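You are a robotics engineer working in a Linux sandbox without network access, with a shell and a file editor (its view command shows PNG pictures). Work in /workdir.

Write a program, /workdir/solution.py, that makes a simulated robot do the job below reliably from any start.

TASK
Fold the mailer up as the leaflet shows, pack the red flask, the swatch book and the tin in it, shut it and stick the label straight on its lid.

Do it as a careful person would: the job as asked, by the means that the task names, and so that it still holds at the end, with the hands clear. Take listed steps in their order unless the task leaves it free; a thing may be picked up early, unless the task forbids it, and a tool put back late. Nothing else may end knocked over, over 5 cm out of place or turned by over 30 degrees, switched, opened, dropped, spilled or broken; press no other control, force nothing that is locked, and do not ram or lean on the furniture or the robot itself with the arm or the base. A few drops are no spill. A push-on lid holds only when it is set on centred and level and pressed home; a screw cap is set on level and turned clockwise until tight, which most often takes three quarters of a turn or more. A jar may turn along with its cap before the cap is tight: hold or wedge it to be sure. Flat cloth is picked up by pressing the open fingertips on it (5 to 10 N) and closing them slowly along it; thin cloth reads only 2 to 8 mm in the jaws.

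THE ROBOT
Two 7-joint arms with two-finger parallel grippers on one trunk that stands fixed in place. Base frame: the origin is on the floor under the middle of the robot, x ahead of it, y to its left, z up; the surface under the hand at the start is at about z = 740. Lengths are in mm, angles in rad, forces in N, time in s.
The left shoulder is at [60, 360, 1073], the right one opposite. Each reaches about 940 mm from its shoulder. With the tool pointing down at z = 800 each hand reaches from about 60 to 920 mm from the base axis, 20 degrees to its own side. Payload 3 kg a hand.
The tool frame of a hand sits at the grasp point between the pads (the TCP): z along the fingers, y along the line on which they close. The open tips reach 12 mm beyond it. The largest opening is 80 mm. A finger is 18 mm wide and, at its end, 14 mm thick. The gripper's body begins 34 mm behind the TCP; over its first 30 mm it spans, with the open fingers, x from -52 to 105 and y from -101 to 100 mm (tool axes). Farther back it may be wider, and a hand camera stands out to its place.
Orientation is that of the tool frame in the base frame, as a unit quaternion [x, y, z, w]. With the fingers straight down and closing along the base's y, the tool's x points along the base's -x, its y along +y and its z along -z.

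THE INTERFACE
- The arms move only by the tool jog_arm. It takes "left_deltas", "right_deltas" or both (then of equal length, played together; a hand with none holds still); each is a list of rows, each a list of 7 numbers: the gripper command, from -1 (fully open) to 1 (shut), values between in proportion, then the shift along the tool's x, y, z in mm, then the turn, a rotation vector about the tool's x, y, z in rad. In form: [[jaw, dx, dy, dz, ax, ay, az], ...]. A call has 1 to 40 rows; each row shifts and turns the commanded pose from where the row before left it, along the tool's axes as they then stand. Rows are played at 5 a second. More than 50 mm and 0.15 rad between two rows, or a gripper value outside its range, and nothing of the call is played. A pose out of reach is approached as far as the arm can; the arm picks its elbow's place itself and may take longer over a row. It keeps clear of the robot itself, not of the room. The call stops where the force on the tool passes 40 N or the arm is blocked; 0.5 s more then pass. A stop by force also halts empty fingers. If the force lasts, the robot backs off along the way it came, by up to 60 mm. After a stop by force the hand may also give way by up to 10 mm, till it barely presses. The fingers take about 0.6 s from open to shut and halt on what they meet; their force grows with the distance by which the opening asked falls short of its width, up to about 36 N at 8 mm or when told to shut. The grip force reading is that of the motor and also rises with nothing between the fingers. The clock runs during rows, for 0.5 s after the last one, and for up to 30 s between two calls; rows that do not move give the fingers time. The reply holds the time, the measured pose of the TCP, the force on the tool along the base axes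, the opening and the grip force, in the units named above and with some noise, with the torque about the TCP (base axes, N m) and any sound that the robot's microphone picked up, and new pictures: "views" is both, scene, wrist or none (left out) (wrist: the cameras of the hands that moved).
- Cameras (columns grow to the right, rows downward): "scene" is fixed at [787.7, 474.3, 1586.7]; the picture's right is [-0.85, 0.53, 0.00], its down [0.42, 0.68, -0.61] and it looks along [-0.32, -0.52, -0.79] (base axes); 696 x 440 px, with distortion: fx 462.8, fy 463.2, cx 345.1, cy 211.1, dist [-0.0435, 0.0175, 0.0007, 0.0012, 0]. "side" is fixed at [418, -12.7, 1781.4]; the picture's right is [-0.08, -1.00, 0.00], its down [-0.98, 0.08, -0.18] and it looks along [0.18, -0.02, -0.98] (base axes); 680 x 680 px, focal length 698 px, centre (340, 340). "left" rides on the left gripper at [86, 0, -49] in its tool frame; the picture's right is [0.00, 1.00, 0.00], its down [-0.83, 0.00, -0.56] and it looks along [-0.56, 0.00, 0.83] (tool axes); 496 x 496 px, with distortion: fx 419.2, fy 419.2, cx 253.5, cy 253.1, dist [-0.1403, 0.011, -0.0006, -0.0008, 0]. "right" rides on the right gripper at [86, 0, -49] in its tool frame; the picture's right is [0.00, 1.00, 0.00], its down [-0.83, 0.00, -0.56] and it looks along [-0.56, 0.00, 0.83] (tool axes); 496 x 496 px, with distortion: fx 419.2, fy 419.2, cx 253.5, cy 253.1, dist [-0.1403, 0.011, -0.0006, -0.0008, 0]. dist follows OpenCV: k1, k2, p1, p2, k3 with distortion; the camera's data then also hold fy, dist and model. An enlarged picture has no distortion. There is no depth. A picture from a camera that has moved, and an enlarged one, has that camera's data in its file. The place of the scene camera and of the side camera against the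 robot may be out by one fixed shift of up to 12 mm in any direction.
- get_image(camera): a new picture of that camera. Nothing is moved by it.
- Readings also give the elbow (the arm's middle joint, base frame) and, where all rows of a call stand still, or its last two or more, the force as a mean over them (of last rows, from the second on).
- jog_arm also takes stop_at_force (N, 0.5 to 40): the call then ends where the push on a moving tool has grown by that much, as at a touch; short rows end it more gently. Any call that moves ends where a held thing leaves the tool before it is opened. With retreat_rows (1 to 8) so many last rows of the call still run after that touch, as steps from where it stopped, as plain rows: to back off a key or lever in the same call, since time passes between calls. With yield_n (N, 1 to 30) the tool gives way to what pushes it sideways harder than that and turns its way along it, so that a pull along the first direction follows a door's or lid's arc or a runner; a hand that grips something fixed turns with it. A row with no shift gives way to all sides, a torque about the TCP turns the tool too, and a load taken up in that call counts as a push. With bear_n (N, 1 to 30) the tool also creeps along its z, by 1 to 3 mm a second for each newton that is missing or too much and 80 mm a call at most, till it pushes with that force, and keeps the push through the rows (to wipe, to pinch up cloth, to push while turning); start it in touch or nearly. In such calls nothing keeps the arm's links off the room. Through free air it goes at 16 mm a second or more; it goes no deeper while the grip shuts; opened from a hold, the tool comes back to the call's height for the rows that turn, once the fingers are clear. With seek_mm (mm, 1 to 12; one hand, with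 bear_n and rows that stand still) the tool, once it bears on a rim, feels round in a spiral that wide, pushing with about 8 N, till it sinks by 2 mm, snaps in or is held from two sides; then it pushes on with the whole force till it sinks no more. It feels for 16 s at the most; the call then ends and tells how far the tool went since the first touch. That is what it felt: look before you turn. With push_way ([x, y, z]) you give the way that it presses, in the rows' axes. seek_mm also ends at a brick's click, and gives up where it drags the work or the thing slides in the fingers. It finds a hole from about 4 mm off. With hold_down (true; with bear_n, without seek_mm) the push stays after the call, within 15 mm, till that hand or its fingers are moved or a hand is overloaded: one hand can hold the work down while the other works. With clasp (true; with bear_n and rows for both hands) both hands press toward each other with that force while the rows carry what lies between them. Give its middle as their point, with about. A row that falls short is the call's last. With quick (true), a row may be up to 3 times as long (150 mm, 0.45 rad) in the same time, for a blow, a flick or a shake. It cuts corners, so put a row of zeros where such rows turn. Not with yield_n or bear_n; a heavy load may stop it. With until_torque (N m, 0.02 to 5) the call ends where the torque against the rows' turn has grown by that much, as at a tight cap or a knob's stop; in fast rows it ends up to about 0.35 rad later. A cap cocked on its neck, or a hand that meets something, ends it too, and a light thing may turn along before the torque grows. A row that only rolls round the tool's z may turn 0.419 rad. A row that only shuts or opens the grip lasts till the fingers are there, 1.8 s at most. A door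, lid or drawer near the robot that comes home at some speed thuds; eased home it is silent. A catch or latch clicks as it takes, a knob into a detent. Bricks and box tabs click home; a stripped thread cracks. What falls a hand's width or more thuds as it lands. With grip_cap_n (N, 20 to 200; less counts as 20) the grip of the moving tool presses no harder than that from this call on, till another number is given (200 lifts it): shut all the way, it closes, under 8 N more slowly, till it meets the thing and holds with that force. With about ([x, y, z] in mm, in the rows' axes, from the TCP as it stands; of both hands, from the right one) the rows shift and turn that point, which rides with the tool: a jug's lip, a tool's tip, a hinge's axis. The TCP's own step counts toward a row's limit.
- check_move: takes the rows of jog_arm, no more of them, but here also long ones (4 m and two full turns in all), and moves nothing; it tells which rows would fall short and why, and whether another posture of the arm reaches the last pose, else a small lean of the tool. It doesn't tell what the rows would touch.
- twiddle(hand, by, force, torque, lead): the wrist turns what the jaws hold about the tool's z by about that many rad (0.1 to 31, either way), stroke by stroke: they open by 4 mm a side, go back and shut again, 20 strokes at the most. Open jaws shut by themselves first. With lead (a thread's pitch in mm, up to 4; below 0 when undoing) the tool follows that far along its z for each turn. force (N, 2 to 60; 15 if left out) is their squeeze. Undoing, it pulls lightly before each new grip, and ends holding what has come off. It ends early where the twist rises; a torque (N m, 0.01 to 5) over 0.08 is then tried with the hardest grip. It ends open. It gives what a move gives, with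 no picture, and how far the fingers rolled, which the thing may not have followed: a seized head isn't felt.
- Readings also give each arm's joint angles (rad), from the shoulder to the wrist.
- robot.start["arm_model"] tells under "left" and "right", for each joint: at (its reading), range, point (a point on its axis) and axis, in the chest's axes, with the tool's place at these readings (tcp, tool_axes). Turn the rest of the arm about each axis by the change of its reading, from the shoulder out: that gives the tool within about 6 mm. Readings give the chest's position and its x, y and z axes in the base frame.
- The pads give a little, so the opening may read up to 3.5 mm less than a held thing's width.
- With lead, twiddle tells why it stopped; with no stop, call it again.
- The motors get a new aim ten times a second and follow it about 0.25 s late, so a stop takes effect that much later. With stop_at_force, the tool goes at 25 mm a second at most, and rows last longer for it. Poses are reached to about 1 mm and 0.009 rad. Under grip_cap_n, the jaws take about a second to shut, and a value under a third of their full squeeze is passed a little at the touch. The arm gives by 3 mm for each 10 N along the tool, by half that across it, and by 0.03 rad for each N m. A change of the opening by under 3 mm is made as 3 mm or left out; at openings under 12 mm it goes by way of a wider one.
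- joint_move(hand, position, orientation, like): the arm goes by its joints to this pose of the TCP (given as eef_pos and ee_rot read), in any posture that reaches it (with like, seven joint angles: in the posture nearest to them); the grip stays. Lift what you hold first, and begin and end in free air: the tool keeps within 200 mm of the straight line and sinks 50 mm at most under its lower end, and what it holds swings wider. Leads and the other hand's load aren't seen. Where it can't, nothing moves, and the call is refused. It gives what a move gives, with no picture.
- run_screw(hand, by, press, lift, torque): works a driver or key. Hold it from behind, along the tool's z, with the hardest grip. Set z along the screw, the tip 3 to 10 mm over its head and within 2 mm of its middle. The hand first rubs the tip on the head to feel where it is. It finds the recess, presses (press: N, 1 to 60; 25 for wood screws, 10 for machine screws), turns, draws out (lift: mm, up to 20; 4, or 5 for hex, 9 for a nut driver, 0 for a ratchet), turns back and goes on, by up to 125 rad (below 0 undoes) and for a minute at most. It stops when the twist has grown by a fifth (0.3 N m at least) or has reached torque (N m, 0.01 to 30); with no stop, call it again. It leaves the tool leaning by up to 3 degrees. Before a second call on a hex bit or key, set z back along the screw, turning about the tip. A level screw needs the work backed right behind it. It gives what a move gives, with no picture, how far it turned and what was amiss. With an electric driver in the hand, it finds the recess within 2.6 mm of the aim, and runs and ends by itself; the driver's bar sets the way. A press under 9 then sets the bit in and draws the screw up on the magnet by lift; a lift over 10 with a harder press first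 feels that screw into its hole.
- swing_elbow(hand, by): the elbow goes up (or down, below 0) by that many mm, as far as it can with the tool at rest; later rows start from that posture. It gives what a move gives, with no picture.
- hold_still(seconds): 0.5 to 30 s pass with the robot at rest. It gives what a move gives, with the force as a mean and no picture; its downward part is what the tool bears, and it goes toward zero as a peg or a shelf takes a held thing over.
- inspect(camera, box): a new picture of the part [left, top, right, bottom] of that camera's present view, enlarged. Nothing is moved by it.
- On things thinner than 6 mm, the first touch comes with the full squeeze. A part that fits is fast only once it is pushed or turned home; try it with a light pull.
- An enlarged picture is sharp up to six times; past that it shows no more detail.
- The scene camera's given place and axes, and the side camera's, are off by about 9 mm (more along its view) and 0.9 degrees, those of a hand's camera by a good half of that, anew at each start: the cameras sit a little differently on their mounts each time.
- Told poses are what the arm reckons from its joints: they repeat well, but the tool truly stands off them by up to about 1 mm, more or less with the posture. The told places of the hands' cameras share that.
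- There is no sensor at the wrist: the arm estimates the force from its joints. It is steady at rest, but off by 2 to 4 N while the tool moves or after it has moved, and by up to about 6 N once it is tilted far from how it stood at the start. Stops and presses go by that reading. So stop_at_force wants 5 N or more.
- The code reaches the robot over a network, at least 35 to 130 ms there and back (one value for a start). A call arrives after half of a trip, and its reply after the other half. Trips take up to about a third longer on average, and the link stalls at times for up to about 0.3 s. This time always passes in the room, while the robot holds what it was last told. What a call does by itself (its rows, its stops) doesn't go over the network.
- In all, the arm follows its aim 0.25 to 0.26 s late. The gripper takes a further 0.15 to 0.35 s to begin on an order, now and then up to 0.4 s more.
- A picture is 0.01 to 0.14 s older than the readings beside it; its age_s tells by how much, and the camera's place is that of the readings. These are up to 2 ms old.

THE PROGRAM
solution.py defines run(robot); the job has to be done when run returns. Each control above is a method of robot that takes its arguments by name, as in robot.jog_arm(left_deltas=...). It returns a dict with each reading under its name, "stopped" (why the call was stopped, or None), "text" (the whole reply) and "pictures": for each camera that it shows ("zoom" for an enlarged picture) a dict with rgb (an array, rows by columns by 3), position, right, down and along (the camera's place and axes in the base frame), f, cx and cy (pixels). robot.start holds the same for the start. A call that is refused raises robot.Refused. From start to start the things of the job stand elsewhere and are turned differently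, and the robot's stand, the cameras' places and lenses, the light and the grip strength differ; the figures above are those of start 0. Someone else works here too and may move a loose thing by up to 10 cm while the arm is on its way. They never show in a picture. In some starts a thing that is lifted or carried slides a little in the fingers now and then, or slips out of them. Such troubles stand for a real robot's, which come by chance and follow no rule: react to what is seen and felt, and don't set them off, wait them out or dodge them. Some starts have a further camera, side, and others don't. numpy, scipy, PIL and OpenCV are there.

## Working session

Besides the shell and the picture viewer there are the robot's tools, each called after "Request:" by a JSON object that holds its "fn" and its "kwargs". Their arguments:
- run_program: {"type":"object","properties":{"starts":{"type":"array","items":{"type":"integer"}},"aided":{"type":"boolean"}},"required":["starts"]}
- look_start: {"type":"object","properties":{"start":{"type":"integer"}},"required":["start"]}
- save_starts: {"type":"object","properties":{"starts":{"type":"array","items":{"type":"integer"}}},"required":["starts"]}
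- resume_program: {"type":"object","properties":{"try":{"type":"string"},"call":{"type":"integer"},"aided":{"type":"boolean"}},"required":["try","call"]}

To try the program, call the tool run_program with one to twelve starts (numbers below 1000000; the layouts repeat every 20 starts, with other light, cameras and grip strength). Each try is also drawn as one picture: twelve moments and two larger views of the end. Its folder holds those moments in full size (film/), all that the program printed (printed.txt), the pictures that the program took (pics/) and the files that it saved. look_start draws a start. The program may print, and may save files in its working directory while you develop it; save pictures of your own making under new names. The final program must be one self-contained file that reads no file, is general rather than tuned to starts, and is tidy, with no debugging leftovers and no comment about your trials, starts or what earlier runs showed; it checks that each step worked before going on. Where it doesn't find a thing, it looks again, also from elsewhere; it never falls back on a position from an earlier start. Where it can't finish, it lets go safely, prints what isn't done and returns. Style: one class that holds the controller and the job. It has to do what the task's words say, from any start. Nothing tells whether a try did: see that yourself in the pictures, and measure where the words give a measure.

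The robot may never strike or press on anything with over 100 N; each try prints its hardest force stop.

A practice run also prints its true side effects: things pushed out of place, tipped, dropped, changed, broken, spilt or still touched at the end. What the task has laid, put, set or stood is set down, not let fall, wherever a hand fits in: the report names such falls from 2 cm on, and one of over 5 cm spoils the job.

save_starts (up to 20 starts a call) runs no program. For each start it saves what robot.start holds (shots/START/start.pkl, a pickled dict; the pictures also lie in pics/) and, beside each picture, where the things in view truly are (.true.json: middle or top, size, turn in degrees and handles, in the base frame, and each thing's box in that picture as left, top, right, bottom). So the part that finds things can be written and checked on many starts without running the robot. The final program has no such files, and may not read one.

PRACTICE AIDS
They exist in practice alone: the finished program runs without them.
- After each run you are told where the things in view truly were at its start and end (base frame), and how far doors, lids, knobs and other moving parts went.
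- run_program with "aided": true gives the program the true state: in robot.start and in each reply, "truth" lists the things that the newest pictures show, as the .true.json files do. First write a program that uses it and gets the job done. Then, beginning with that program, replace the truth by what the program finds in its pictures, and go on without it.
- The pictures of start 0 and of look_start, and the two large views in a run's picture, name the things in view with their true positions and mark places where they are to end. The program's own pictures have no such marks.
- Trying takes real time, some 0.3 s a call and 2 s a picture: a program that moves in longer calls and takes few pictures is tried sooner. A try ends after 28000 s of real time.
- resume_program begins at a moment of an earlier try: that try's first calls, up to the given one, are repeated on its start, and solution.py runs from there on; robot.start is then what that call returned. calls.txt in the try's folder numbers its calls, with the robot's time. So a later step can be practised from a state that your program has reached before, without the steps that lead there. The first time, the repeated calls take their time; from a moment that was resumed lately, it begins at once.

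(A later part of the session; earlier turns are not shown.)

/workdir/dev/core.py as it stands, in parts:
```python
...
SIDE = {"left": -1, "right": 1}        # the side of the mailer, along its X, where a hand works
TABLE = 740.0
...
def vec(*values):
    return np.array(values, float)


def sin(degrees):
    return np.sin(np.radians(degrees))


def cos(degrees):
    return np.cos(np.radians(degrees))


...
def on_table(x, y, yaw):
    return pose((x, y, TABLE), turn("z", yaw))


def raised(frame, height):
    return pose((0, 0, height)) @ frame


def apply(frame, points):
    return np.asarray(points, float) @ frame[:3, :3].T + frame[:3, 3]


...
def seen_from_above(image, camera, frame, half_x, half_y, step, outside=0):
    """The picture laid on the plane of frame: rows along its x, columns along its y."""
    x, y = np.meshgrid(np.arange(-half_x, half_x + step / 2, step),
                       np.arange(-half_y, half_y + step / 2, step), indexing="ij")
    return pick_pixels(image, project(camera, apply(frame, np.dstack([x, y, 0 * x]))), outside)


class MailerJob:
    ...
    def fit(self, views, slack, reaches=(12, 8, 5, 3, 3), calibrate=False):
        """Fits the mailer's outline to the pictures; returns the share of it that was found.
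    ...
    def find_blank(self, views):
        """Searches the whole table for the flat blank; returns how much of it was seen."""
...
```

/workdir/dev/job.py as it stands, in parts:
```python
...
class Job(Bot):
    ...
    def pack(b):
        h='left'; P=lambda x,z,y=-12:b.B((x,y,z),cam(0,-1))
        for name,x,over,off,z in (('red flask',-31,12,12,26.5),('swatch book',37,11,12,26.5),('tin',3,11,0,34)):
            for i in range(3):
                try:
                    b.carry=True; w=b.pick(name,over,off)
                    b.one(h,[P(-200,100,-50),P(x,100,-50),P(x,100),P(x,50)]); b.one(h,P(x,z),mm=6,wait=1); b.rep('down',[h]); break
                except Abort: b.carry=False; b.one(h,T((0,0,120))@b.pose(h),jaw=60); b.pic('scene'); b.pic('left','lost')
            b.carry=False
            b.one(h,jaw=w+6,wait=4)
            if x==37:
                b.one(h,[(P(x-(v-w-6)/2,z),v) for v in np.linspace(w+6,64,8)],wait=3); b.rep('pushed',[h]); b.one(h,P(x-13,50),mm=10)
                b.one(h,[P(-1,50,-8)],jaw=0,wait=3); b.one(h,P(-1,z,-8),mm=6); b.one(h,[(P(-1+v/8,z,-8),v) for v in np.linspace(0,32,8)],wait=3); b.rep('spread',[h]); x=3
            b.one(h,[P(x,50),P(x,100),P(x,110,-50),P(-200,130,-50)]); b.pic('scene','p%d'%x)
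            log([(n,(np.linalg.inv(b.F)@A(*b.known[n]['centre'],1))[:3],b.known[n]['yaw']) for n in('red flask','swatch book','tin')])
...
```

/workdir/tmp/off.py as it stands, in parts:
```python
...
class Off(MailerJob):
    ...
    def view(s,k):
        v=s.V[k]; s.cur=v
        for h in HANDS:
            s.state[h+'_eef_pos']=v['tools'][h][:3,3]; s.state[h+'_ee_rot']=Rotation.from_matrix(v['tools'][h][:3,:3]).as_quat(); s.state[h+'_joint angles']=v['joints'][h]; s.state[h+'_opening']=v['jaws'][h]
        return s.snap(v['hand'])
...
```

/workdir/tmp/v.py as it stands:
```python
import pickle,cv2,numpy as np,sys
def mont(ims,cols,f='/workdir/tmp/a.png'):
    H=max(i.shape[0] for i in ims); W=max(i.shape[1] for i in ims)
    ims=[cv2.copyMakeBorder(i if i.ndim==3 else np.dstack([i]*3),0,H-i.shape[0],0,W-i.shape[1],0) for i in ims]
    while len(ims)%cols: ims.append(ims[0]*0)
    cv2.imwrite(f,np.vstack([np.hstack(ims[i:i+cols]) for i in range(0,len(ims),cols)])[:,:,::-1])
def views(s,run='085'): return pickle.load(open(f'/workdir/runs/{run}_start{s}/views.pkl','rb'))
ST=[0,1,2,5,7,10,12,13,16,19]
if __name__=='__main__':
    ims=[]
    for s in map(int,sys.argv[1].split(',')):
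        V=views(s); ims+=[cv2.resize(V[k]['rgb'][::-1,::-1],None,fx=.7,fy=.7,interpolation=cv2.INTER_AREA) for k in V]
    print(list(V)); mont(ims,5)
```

View /workdir/tmp/a.png

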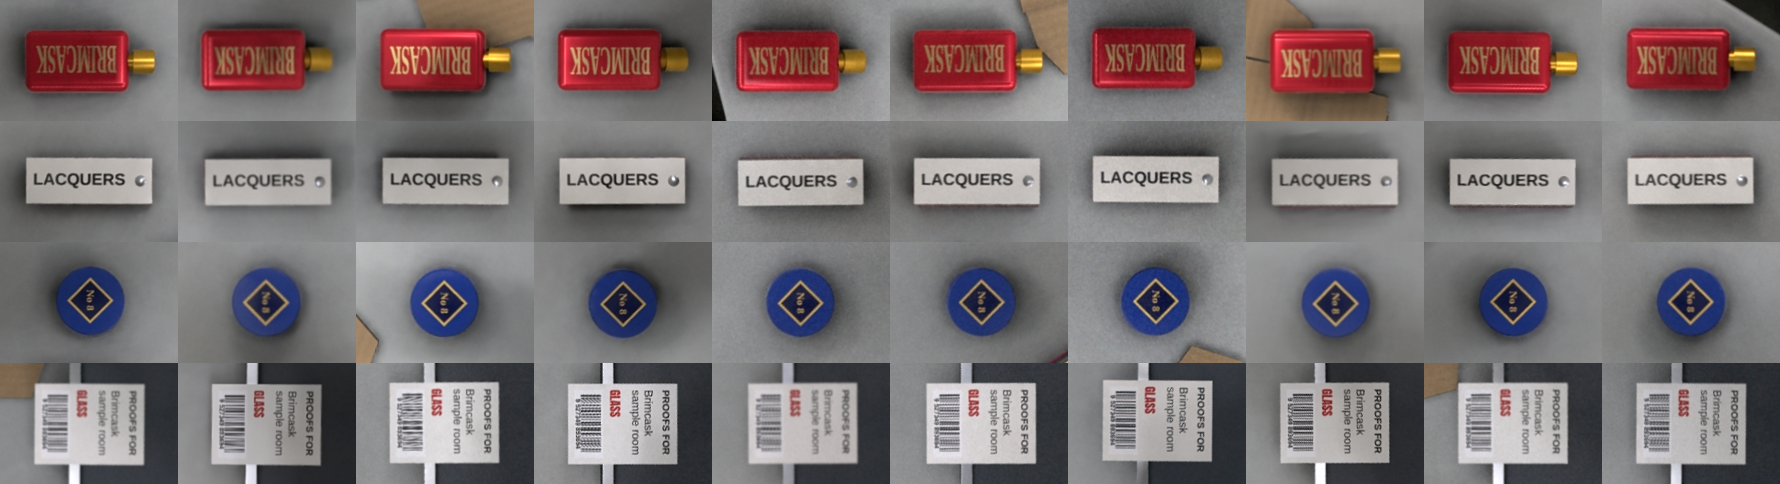

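```bash
cd /workdir; cat > src/35_things.py <<'E'


def redness(rgb):
    red, green, _ = cv2.split(rgb)
    return np.clip((red - green) / (red + green + 0.1) / 0.25 - 0.6, 0, 1)


def blueness(rgb):
    red, green, blue = cv2.split(rgb)
    return np.clip((blue - np.maximum(red, green)) / (blue + green + 0.25) / 0.15, 0, 1)


def whiteness(rgb):
    return np.log(np.clip(rgb.min(axis=2), 0.3, None))


def goldness(rgb):
    _, green, blue = cv2.split(rgb)
    return (green - blue) / (green + blue + 0.1)


def darkness(rgb):
    return -whiteness(rgb)


# What is looked for: half width and length, the outline's height, its colour, the least contrast.
LOOKS = {"red flask": ((22, 36.5), 9, redness, 0.4), "swatch book": ((16, 44), 16, whiteness, 0.1),
         "tin": ((24, 24), 9, blueness, 0.3), "label": ((28, 38), 75, whiteness, 0.1)}
ITEMS = {"red flask": (22, 46), "swatch book": (16, 44), "tin": (24, 24)}


def edge_filters(name, yaw, step, blur):
    """Four filters, one for each side of a thing, that answer to the rise across its outline."""
    half = LOOKS[name][0]
    count = int((np.hypot(*half) + 2 * blur) / step)
    u, v = np.mgrid[-count:count + 1, -count:count + 1] * step
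    x, y = cos(yaw) * u + sin(yaw) * v, cos(yaw) * v - sin(yaw) * u
    across, along = np.abs(x) - half[0], np.abs(y) - half[1]
    depth = half[0] - np.hypot(x, y) if name == "tin" else -np.maximum(across, along)
    rise = depth * np.exp(-0.5 * (depth / blur) ** 2)
    filters = []
    for side in (x > 0, x < 0, y > 0, y < 0):
        part = rise * side * ((across >= along) == (len(filters) < 2))
        inner, outer = part.clip(0), (-part).clip(0)
        filters.append((inner / inner.sum() - outer / outer.sum()).astype(np.float32))
    return filters


def best_outline(name, image, yaws, step, blur):
    """Contrast, offset from the image's middle and yaw of the best match of a thing's outline."""
    best = (-9, -9, None, None)
    for yaw in yaws:
        sides = np.array([cv2.filter2D(image, -1, f) for f in edge_filters(name, yaw, step, blur)])
        weakest = sides.min(axis=0)
        score = weakest + np.minimum(sides, 3 * weakest.max()).mean(axis=0)
        at = np.unravel_index(score.argmax(), score.shape)
        if score[at] > best[0]:
            best = (score[at], weakest[at], (np.array(at) - (np.array(image.shape) - 1) / 2) * step, yaw)
    return best[1:]
E
cat > src/65_things.py <<'E'

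    # ------------------------------------------------------------------ seeing the other things

    def spot(self, name, view, around, half, lift=0):
        """Looks for a thing within half of a point; returns its contrast and its x, y and yaw."""
        _, height, colour, _ = LOOKS[name]
        image, camera = colour(view["rgb"]), self.camera(view)
        image[view["hidden"] > 0] = np.median(image)
        place, yaws = vec(*around[:2], 0), np.arange(0, 180, 6)
        for reach, step, blur in ((half, 2.5, 3), ((5, 5), 0.6, 1.5)):
            patch = seen_from_above(image, camera, raised(on_table(*place[:2], 0), height + lift),
                                    *(np.add(reach, 55) // step * step), step, float(np.median(image)))
            contrast, offset, yaw = best_outline(name, patch, [0] if name == "tin" else yaws, step, blur)
            place, yaws = vec(*(place[:2] + offset), yaw), yaw + np.arange(-4, 4.1, 0.5)
        if name in ("red flask", "label"):
            mark, reach = (goldness, 47) if name == "red flask" else (darkness, 55)
            ends = seen_from_above(mark(view["rgb"]), camera, raised(on_table(*place), height + lift), 5, reach + 4, 1)
            place[2] += 180 * (ends[:, :9].mean() > ends[:, -9:].mean())
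            place[:2] = apply(on_table(*place), (0, 9.5 * (name == "red flask"), 0))[:2]
        return contrast, place
E
dev/mk; cd tmp; cat > t.py <<'E'
from off import *
for st in ST:
    j=Off(st); S=[j.view('sl'),j.view('sr')]; j.find_blank(S); C=[j.view(k) for k in('al','bl','ar','br')]
    q=j.fit(S+C,{},(16,12,8,5,3,3),True); t0=time.time(); o=[]
    for k,n in(('laskl','red flask'),('bookl','swatch book'),('tinl','tin'),('labelr','label')):
        t=j.known[n]; T=vec(*t['centre'][:2],t['yaw']); m=360 if n in('red flask','label') else 180 if n!='tin' else 1
        d=lambda p:np.r_[(p-T)[:2],(p[2]-T[2]+m/2)%m-m/2].round(1)
        a=[j.spot(n,v,(500,y),(380,400)) for v,y in zip(S,(250,-250))]; b=j.spot(n,j.view(k),T+7,(100,100))
        i=int(n=='label'); o.append(f"{a[i][0]:.2f}/{a[1-i][0]:.2f}{'' if abs(d(a[1-i][1])).max()<8 else '!'} {d(a[i][1])} {b[0]:.2f} {d(b[1])}")
    print(st,' | '.join(o),round(time.time()-t0))
E
python3 t.py
```

```text
0 0.83/0.00! [ 0.4 -0.6  0.5] 0.79 [ 1.5 -0.4  0.5] | 0.43/0.24! [-0.1 -0.6 -0.5] 0.57 [ 0.1 -0.5 -0.5] | 0.40/0.05! [ 3.  -0.8  0. ] 0.61 [ 2.6 -1.1  0. ] | 0.77/0.08! [ 0.9 -0.9 -0.5] 0.58 [ 0.1 -0.5 -0.5] 9
1 0.75/0.00! [0.9 0.3 0. ] 0.72 [ 1.4 -0.   0.5] | 0.45/0.27! [ 1.6 -0.1  0.5] 0.52 [ 0.8 -0.5  0. ] | 0.29/0.02! [ 2.5 -0.9  0. ] 0.58 [ 2.  -0.5  0. ] | 0.51/0.11! [-0.4 -0.6 -0.5] 0.49 [-0.5 -0.5 -0.5] 9
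2 0.63/0.00! [ 0.8 -1.1  0.5] 0.68 [ 1.  -0.6  0. ] | 0.45/0.17! [ 0.1  0.1 -0.5] 0.58 [ 0.7  0.1 -0.5] | 0.49/0.05! [ 0.3 -1.4  0. ] 0.56 [ 2.  -0.5  0. ] | 0.70/0.13! [-0.2  0.6  0. ] 0.43 [-0.5  0.8  0. ] 9
5 0.74/0.00! [ 1.1 -0.1  0. ] 0.80 [1.6 0.1 0. ] | 0.48/0.16! [ 0.  -1.1  0.5] 0.60 [ 0.1 -0.5  0.5] | 0.64/0.03! [-0.1 -0.6  0. ] 0.57 [ 2.6 -0.5  0. ] | 0.66/0.13! [-0.6 -0.5  0. ] 0.43 [ 0.1 -0.5  0. ] 8
7 0.78/0.00! [ 0.3 -1.4 -0.5] 0.82 [ 1.8 -0.3  0. ] | 0.49/0.15! [-0.9 -0.1  0.5] 0.54 [ 0.7 -0.5  0.5] | 0.49/0.04! [0.2 0.2 0. ] 0.56 [ 1.4 -0.5  0. ] | 0.39/0.24! [ 0.9 -0.1  0. ] 0.42 [1.4 0.1 0.5] 8
10 0.81/0.00! [ 2.4 -0.3  0.5] 0.80 [2.3 0.3 0.5] | 0.42/0.28! [1.1 1.  0. ] 0.56 [0.7 1.4 0. ] | 0.23/0.06! [4.1 0.5 0. ] 0.50 [2.6 1.4 0. ] | 0.94/0.34! [ 2.  -0.1  0. ] 0.48 [1.4 0.7 0. ] 8
12 0.77/0.00! [2.3 1.3 0. ] 0.78 [2.  1.4 0. ] | 0.60/0.14! [ 0.9  0.4 -0.5] 0.63 [-0.5  2.  -0.5] | 0.57/0.02! [0.4 1.7 0. ] 0.55 [0.8 1.4 0. ] | 0.36/0.11! [-1.   1.7 -0.5] 0.42 [-1.1  2.  -0.5] 8
13 0.70/0.00! [ 3.1 -0.  -0.5] 0.73 [2.9 0.3 0. ] | 0.39/0.15! [ 0.4 -0.2  0. ] 0.16 [-74.8 -88.    8. ] | 0.05/0.02! [5.5 1.  0. ] 0.55 [2.  0.7 0. ] | 0.86/0.19! [1.2 0.1 0. ] 0.52 [0.1 0.7 0. ] 8
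16 0.81/0.00! [ 0.6 -0.1 -0.5] 0.83 [ 1.   0.2 -0.5] | 0.49/0.15! [-0.7  0.7  0. ] 0.57 [-0.5  0.7  0. ] | 0.55/0.05! [0.6 0.2 0. ] 0.56 [ 2.  -0.5  0. ] | 0.60/0.13! [-0.1  0.3  0. ] 0.53 [0.1 0.1 0. ] 8
19 0.77/0.00! [0.5 0.1 0. ] 0.82 [ 0.8 -0.5 -0.5] | 0.36/0.27! [-0.1 -0.5  0.5] 0.52 [-0.5 -0.5  0.5] | 0.33/0.03! [2.4 0.3 0. ] 0.60 [ 1.4 -0.5  0. ] | 0.67/0.11! [-0.1 -0.7 -0.5] 0.52 [ 0.1  0.1 -0.5] 8
```

```bash
cd /workdir; python3 - <<'E'
p='src/35_things.py'; s=open(p).read()
s=s.replace('''    red, green, blue = cv2.split(rgb)
    return np.clip((blue - np.maximum(red, green)) / (blue + green + 0.25) / 0.15, 0, 1)''','''    red, _, blue = cv2.split(rgb)
    return np.clip((blue - red - 0.05) / 0.25, 0, 1)''')
s=s.replace('(22, 36.5), 9, redness','(22, 36.5), 14, redness').replace('(24, 24), 9, blueness','(24, 24), 17, blueness')
s=s.replace('''"""Four filters, one for each side of a thing, that answer to the rise across its outline."""''','''"""Filters that answer to the rise across each of a thing's four sides, and to its print."""''')
s=s.replace('''    filters = []
    for side in (x > 0, x < 0, y > 0, y < 0):
        part = rise * side * ((across >= along) == (len(filters) < 2))
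        inner, outer = part.clip(0), (-part).clip(0)
        filters.append((inner / inner.sum() - outer / outer.sum()).astype(np.float32))
    return filters
''','''    sides = [(across >= along) & (x > 0), (across >= along) & (x < 0),
             (across < along) & (y > 0), (across < along) & (y < 0)]
    pairs = [((rise * side).clip(0), (-rise * side).clip(0)) for side in sides]
    pairs.append((rise.clip(0), depth > 11))
    return [(inner / inner.sum() - outer / outer.sum()).astype(np.float32) for inner, outer in pairs]
''')
open(p,'w').write(s)
E
dev/mk; cd tmp; python3 t.py
```

```text
0 0.44/0.00! [-0.3 -0.6  0. ] 0.32 [ 0.2 -1.   0. ] | 0.29/0.19! [-0.1 -1.2 -0.5] 0.41 [ 0.1 -0.5  0. ] | 0.62/0.01! [ 0.5 -0.8  0. ] 0.65 [ 0.8 -1.1  0. ] | 0.06/0.07! [ 23.8 -21.5 -18.5] 0.02 [ 180.8   77.4 -152. ] 13
1 0.49/0.00! [0.9 1.  0.5] 0.38 [0.8 0.6 0.5] | 0.24/0.27! [ 1.6 -0.1  0. ] 0.30 [ 0.8 -0.5  0. ] | 0.56/0.00! [ 0.  -0.3  0. ] 0.73 [ 0.1 -0.5  0. ] | 0.16/0.08! [-0.4 -0.6 -0.5] 0.16 [-0.5 -1.1  0. ] 10
2 0.49/0.00! [-0.5 -0.3  0. ] 0.44 [ 0.4 -0.6  0. ] | 0.27/0.23! [ 0.2  0.7 -0.5] 0.37 [ 0.8  0.1 -0.5] | 0.72/0.01! [-0.4 -0.1  0. ] 0.59 [ 0.1 -0.5  0. ] | 0.12/0.06! [-0.2  0.6  2. ] 0.10 [-0.5  0.2  2. ] 11
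5 0.43/0.00! [-0.2 -0.1  0. ] 0.35 [0.3 0.1 0. ] | 0.32/0.25! [ 0.  -1.1  0.5] 0.40 [ 0.1 -0.5  0.5] | 0.81/0.02! [ 0.5 -1.2  0. ] 0.69 [ 0.8 -1.1  0. ] | 0.16/0.08! [-0.6 -0.5  0. ] 0.17 [-0.5 -0.5  0. ] 11
7 0.43/0.00! [ 0.3 -0.7  0. ] 0.31 [ 0.6 -0.3  0. ] | 0.27/0.21! [-0.3 -0.2  0.5] 0.38 [ 0.7 -0.5  0.5] | 0.72/0.00! [-1.  -1.6  0. ] 0.64 [ 0.1 -0.5  0. ] | 0.10/0.09! [ 0.2 -0.1  0.5] 0.12 [0.7 0.1 0.5] 10
10 0.49/0.00! [1.2 0.9 0.5] 0.34 [1.1 0.3 0.5] | 0.25/0.21! [1.8 1.  0. ] 0.38 [0.8 1.4 0. ] | 0.46/0.01! [1.  1.1 0. ] 0.66 [1.4 0.8 0. ] | 0.14/0.11! [ 1.4 -0.1  0. ] 0.08 [-0.5 50.1 87. ] 12
12 0.38/0.00! [ 1.7 -0.6  0. ] 0.32 [0.8 1.4 0. ] | 0.29/0.15! [ 0.9  0.4 -0.5] 0.40 [-0.5  2.  -0.5] | 0.76/0.01! [-0.2  0.5  0. ] 0.57 [-0.5  0.8  0. ] | 0.07/0.10! [ 253.4 -287.    51. ] 0.19 [-1.1  1.4 -0.5] 13
13 0.65/0.00! [ 1.8 -0.  -0.5] 0.43 [1.7 0.3 0. ] | 0.22/0.27! [ 1.  -0.2  0. ] 0.32 [0.1 0.1 0. ] | 0.26/0.01! [-0.1 -0.2  0. ] 0.68 [0.1 0.7 0. ] | 0.16/0.09! [0.6 0.1 0.5] 0.20 [0.1 0.8 0. ] 12
16 0.45/0.00! [-0.7 -0.1 -0.5] 0.37 [-0.3 -0.4 -0.5] | 0.29/0.24! [-0.7  0.1  0. ] 0.39 [0.1 0.1 0. ] | 0.73/0.01! [ 0.  -0.4  0. ] 0.65 [ 0.1 -0.5  0. ] | 0.07/0.07! [  68.  -341.6  117.5] 0.13 [0.1 0.2 0. ] 12
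19 0.49/0.00! [-0.1  0.1 -0.5] 0.36 [-0.5  0.1 -0.5] | 0.23/0.19! [ 0.5 -0.5  0.5] 0.35 [-0.5 -0.5  0.5] | 0.52/0.01! [-0.1 -0.4  0. ] 0.65 [-0.5 -0.5  0. ] | 0.13/0.05! [-0.1 -0.7 -0.5] 0.16 [-0.5  0.1 -0.5] 13
```

```bash
cd /workdir; cat > src/35_things.py <<'E'


def warmth(rgb):
    red, _, blue = cv2.split(rgb)
    return np.clip((red - blue) / (red + blue + 0.1) / 0.3 - 0.9, 0, 1)


def blueness(rgb):
    red, _, blue = cv2.split(rgb)
    return np.clip((blue - red - 0.05) / 0.2, 0, 1)


def whiteness(rgb):
    return np.log(np.clip(rgb[..., 1], 0.3, None))


ITEMS = {"red flask": (22, 46), "swatch book": (16, 44), "tin": (24, 24)}    # half width and length

# How a thing looks from above: its colour, the height of its outline, and patches of that colour
# (half width, from and to along its length, level), the first of them being its surroundings.
LOOKS = {
    "red flask": (warmth, 13, [(31, -55, 55, 0), (22, -46, 27, 1), (8, 27, 46, 1), (10, -36, 20, 0.6)]),
    "swatch book": (whiteness, 16, [(25, -53, 53, 0), (16, -44, 44, 1), (5, -37, 37, 0)]),
    "tin": (blueness, 17, [(33, -33, 33, 0), (24, -24, 24, 1), (12, -12, 12, 0.4)]),
    "label": (whiteness, 75, [(42, -50, 54, 0), (42, -7, 54, -2), (28, -38, 38, 1), (22, -32, 30, 0.4)]),
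}


def best_match(name, image, yaws, step):
    """Likeness, offset from the image's middle and yaw of the best match of a thing's look."""
    count, best = int(68 / step), (-1, None, None)
    u, v = np.mgrid[-count:count + 1, -count:count + 1].astype(np.float32) * step
    for yaw in yaws:
        x, y = cos(yaw) * u + sin(yaw) * v, cos(yaw) * v - sin(yaw) * u
        x, y = (np.hypot(x, y), 0 * y) if name == "tin" else (np.abs(x), y)
        pattern, mask = np.zeros_like(u), np.zeros_like(u)
        for half, start, end, level in LOOKS[name][2]:
            share = np.clip(np.minimum(half - x, np.minimum(y - start, end - y)) / step + 0.5, 0, 1)
            pattern, mask = pattern + share * (level - pattern), np.maximum(mask, share)
        mask /= mask.sum()
        pattern -= (pattern * mask).sum()
        spread = cv2.filter2D(image ** 2, -1, mask) - cv2.filter2D(image, -1, mask) ** 2
        likeness = cv2.filter2D(image, -1, pattern * mask) / np.sqrt((spread + 0.005) * (pattern ** 2 * mask).sum())
        likeness = likeness[count:-count, count:-count]
        at = np.unravel_index(likeness.argmax(), likeness.shape)
        if likeness[at] > best[0]:
            best = (likeness[at], (np.array(at) - (np.array(likeness.shape) - 1) / 2) * step, yaw)
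    return best
E
cat > src/65_things.py <<'E'

    # ------------------------------------------------------------------ seeing the other things

    def spot(self, name, view, around, half, lift=0):
        """Looks for a thing within half of a point; returns its likeness and its x, y and yaw."""
        colour, height, _ = LOOKS[name]
        image = colour(view["rgb"])
        plain = float(np.median(image))
        image[view["hidden"] > 0] = plain
        place, yaws = vec(*around[:2], 0), np.arange(0, 180 if name == "swatch book" else 360, 8)
        for reach, step in ((half, 3), ((5, 5), 0.5)):
            patch = seen_from_above(cv2.GaussianBlur(image, (0, 0), step / 3), self.camera(view),
                                    raised(on_table(*place[:2], 0), height + lift),
                                    *(np.add(reach, 68) // step * step), step, plain)
            likeness, offset, yaw = best_match(name, patch, [0] if name == "tin" else yaws, step)
            place, yaws = vec(*(place[:2] + offset), yaw), yaw + np.arange(-5, 5.1, 0.5)
        return likeness, place
E
dev/mk; cd tmp; python3 t.py
```

```text
0 0.86/0.04! [ 0.  -0.5 -0.5] 0.87 [ 0.5 -0.5 -0.5] | 0.72/0.53! [ 0.5 -1.  -0.5] 0.72 [ 0.5 -0.5  0. ] | 0.81/0.29! [ 0.5 -1.   0. ] 0.86 [ 1.  -1.5  0. ] | 0.73/0.65! [164.5 153.  -50.5] 0.90 [ 0.5 -1.   0. ] 12
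1 0.72/0.09! [0.5 0.5 1. ] 0.87 [0.5 0.  1. ] | 0.80/0.48! [1.  0.  0.5] 0.69 [ 0.5 -0.5  0.5] | 0.77/0.12! [ 0.5 -0.5  0. ] 0.84 [ 0.  -0.5  0. ] | 0.87/0.66! [ 1. -1.  0.] 0.90 [ 0.  -0.5 -1. ] 11
2 0.87/0.23! [-0.5 -0.5  0. ] 0.88 [ 0.5 -0.5  0. ] | 0.78/0.52! [0.5 0.5 0. ] 0.70 [ 0.5  0.  -0.5] | 0.83/0.20! [0. 0. 0.] 0.83 [ 0.5 -0.5  0. ] | 0.79/0.62! [1.5 0.  0.5] 0.92 [0.  0.5 0. ] 12
5 0.87/0.14! [ 0.  -0.5  0.5] 0.86 [0.5 0.  0.5] | 0.79/0.49! [ 0.5 -1.5  0.5] 0.71 [ 0.5 -1.   0.5] | 0.84/0.16! [ 0.5 -1.   0. ] 0.87 [ 1. -1.  0.] | 0.81/0.63! [ 0.5 -0.5  0.5] 0.89 [ 0.  -0.5  0. ] 12
7 0.82/0.08! [ 0.  -1.   0.5] 0.86 [ 0.5 -0.5  0. ] | 0.75/0.48! [-0.5 -0.5  0.5] 0.74 [ 0.5 -0.5  0.5] | 0.82/0.22! [-0.5 -1.   0. ] 0.85 [ 0.  -0.5  0. ] | 0.90/0.73! [2.  0.  0.5] 0.94 [1.5 0.5 0. ] 11
10 0.85/0.17! [1.5 0.5 0. ] 0.87 [1.5 0.5 0. ] | 0.70/0.53! [2. 1. 0.] 0.77 [1.  1.5 0. ] | 0.74/0.26! [2. 1. 0.] 0.85 [1. 1. 0.] | 0.77/0.75! [3. 0. 1.] 0.92 [2.  0.5 0. ] 12
12 0.86/0.00! [ 2.   0.  -0.5] 0.87 [1. 2. 0.] | 0.80/0.47! [ 0.5  0.5 -0.5] 0.71 [-1.   2.  -0.5] | 0.84/0.29! [0.  0.5 0. ] 0.83 [-0.5  1.   0. ] | 0.92/0.69! [-0.5  2.  -0.5] 0.91 [-0.5  2.  -0.5] 11
13 0.80/0.05! [ 2.  -1.   0.5] 0.89 [2.  0.  0.5] | 0.76/0.52! [1. 0. 0.] 0.73 [0.  0.5 0. ] | 0.71/0.19! [1.5 0.  0. ] 0.84 [0.5 0.5 0. ] | 0.73/0.71! [ 2.  -0.5  0. ] 0.88 [0.5 0.5 0. ] 14
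16 0.87/0.01! [-0.5  0.  -1. ] 0.87 [ 0.  0. -1.] | 0.80/0.52! [0.  0.5 0. ] 0.74 [0.  0.5 0. ] | 0.83/0.21! [ 0.  -0.5  0. ] 0.85 [ 0.  -0.5  0. ] | 0.84/0.64! [ 1.   0.  -0.5] 0.91 [0.5 0.  0. ] 12
19 0.79/0.13! [ 0.   0.  -0.5] 0.86 [ 0.5 -0.5  0. ] | 0.73/0.52! [ 0.  -0.5  0.5] 0.75 [-0.5 -0.5  0.5] | 0.75/0.22! [ 0.5 -0.5  0. ] 0.84 [ 0.  -0.5  0. ] | 0.80/0.68! [ 1.  -1.  -0.5] 0.92 [ 0.5 -0.5  0. ] 12
```

```bash
cd /workdir; sed -i 's/np.log(np.clip(rgb\[..., 1\], 0.3, None))/np.log(np.clip(rgb[..., 1], 0.65, None))/; s/(42, -7, 54, -2), (28, -38, 38, 1), (22, -32, 30, 0.4)/(42, -7, 54, -0.6), (28, -38, 38, 1), (21, -32, -5, 0.2), (21, -5, 30, 0.5)/; s/(5, -37, 37, 0)\]/(5, -37, 37, 0.2)]/' src/35_things.py; dev/mk; cd tmp; python3 t.py | cut -d'|' -f2,4
```

```text
 0.84/0.59! [ 0.5 -1.  -0.5] 0.83 [ 0.5 -0.5  0. ] | 0.82/0.51! [ 1.5 -1.  -0.5] 0.78 [ 0.  -0.5 -0.5] 12
 0.86/0.53! [1.  0.  0.5] 0.81 [ 0.5 -0.5  0.5] | 0.77/0.56! [ 0.5 -0.5 -1. ] 0.67 [-0.5 -1.  -0.5] 10
 0.83/0.58! [0.5 0.5 0. ] 0.83 [ 0.5  0.  -0.5] | 0.82/0.65! [0.5 0.5 0. ] 0.80 [-0.5  0.5  0. ] 11
 0.86/0.55! [ 0.5 -1.5  0.5] 0.83 [ 0.5 -1.   0.5] | 0.80/0.49! [ 0.  -0.5  0. ] 0.77 [ 0.  -0.5  0. ] 14
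 0.85/0.56! [-0.5 -0.5  0.5] 0.83 [ 0.5 -0.5  0.5] | 0.85/0.64! [1. 0. 0.] 0.83 [1.  0.5 0. ] 12
 0.84/0.59! [2. 1. 0.] 0.85 [1.  1.5 0. ] | 0.82/0.73! [2. 0. 0.] 0.82 [1.5 0.5 0. ] 12
 0.86/0.49! [ 0.5  0.5 -0.5] 0.82 [-0.5  1.5 -0.5] | 0.81/0.61! [-1.   2.  -0.5] 0.78 [-1.   2.  -0.5] 12
 0.84/0.56! [1. 0. 0.] 0.81 [0. 0. 0.] | 0.80/0.63! [1.5 0.  0. ] 0.72 [0.  0.5 0. ] 12
 0.87/0.57! [0.  0.5 0. ] 0.83 [0.  0.5 0. ] | 0.83/0.54! [0.5 0.  0. ] 0.79 [0. 0. 0.] 13
 0.83/0.57! [ 0.5 -1.   0.5] 0.84 [-0.5 -0.5  0.5] | 0.82/0.51! [ 0.5 -0.5 -0.5] 0.77 [ 0.   0.  -0.5] 13
```

```bash
cd /workdir; cat >> src/65_things.py <<'E'

    def find_things(self, views, names):
        """Searches the whole table for these things; returns the names of those it didn't find."""
        missed = []
        for name in names:
            likeness, place = max((self.spot(name, v, (520, -200 * SIDE[v["hand"]]), (360, 450)) for v in views),
                                  key=lambda match: match[0])
            if likeness > LIKE:
                self.things[name] = place
            else:
                missed.append(name)
        return missed

    def map_table(self, views):
        """Finds the table's front edge, and the room around all that is neither table nor of the job."""
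        free = self.cells(self.place, BLANK, 14)
        for view in views:
            red, green, blue = cv2.split(cv2.GaussianBlur(view["rgb"], (0, 0), 1.5))
            slope = np.hypot(*np.gradient(np.log(green + 0.1)))
            plain = (slope < 0.016) & (np.abs(red - blue) < 0.15 * green) & (green > 0.4) & (view["hidden"] == 0)
            labels, _ = ndimage.label(ndimage.binary_opening(plain, iterations=2))
            sizes = np.bincount(labels.ravel()) * (np.arange(labels.max() + 1) > 0)
            table = ndimage.binary_dilation((sizes > 0.2 * sizes.max())[labels], iterations=3)
            free |= seen_from_above(table.astype(np.uint8), self.camera(view), MAP_FRAME, *MAP_HALF, CELL) > 0
        self.edge = MAP[np.argmax(free.mean(axis=1) > 0.45), 0, 0]
        for name, place in self.things.items():
            free |= self.cells(place, [footprint(name)], 50 if name == "label" else 25)
        free |= (MAP[..., 0] < self.edge + 15)
        labels, _ = ndimage.label(~free)
        free |= (np.bincount(labels.ravel()) < 40)[labels]
        self.room = ndimage.distance_transform_edt(free) * CELL

    @staticmethod
    def cells(place, zone, margin):
        """The cells of the map that lie in a zone of rectangles, or within margin of it."""
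        x, y, _ = np.moveaxis(apply(np.linalg.inv(on_table(*place)), MAP), 2, 0)
        return np.any([(x > x0 - margin) & (x < x1 + margin) & (y > y0 - margin) & (y < y1 + margin)
                       for x0, x1, y0, y1, _ in zone], axis=0)
E
cat > src/40_zones.py <<'E'


# The map of the table.
CELL, MAP_HALF, MAP_FRAME = 5, (500, 750), on_table(550, 0, 0)
MAP = np.dstack(np.meshgrid(np.arange(50, 1051, CELL), np.arange(-750, 751, CELL), TABLE, indexing="ij"))

# Zones are rectangles in the mailer's frame: X from and to, Y from and to, and how high a thing
# in them may be.
BLANK = [(-143, 143, -112, 112, 0), (-211, 211, -58, 58, 0), (-128, 128, 112, 215, 0), (-78, 78, 215, 270, 0)]


def footprint(name):
    if name == "label":
        return -62, 62, -16, 106, 80
    return -ITEMS[name][0], ITEMS[name][0], -ITEMS[name][1], ITEMS[name][1], 20
E
sed -i 's/^ITEMS = /LIKE = 0.65                            # the least likeness at which a thing counts as found\nITEMS = /' src/35_things.py
sed -i "s/        self.tint = {} .*/&\n        self.things = {}                                 # x, y and yaw of what lies on the table\n        self.edge, self.room = None, None                # the table's front edge and its free room/" src/50_motion.py
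dev/mk; cd tmp; cat > t.py <<'E'
from off import *
ims=[]
for st in ST:
    j=Off(st); S=[j.view('sl'),j.view('sr')]; j.find_blank(S); C=[j.view(k) for k in('al','bl','ar','br')]
    q=j.fit(S+C,{},(16,12,8,5,3,3),True); t0=time.time()
    m=j.find_things(S,LOOKS); j.map_table(S+C); print(st,m,j.edge,round(time.time()-t0),j.known['label feeder']['centre'],apply(on_table(*j.things['label']),(0,45,0)))
    T=[seen_from_above(v['rgb']*(1-v['hidden'][...,None]),j.camera(v),MAP_FRAME,*MAP_HALF,CELL) for v in S]
    n=sum((t.sum(2)>0)*1. for t in T); im=np.clip(sum(T)/np.maximum(n,1)[...,None]*170,0,255).astype('uint8'); im[j.room==0,0]=255
    ims.append(cv2.resize(im[::-1,::-1],None,fx=1.5,fy=1.5)); cv2.putText(ims[-1],str(st),(5,20),0,.7,(255,255,0),2)
    pickle.dump((j.place,j.things,j.edge,j.room),open(f'map{st}.pkl','wb'))
mont(ims,4)
E
python3 t.py
```

```text
0 [] 395.0 10 [709.0, -350.0, 777.0] [ 710.45 -351.18  740.  ]
1 [] 250.0 10 [481.0, -345.0, 777.0] [ 481.5 -345.5  740. ]
2 [] 250.0 9 [599.0, -433.0, 777.0] [ 599.39 -432.64  740.  ]
5 [] 200.0 9 [554.0, -321.0, 777.0] [ 553.85 -322.38  740.  ]
7 [] 250.0 8 [505.0, -328.0, 777.0] [ 505.85 -327.88  740.  ]
10 [] 395.0 8 [716.0, -339.0, 777.0] [ 717.8  -339.09  740.  ]
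12 [] 200.0 8 [338.0, -262.0, 777.0] [ 337.09 -260.51  740.  ]
13 [] 445.0 8 [596.0, -369.0, 777.0] [ 597.92 -369.58  740.  ]
16 [] 250.0 8 [575.0, -257.0, 777.0] [ 576.07 -257.18  740.  ]
19 [] 350.0 7 [555.0, -355.0, 777.0] [ 555.86 -355.53  740.  ]
```

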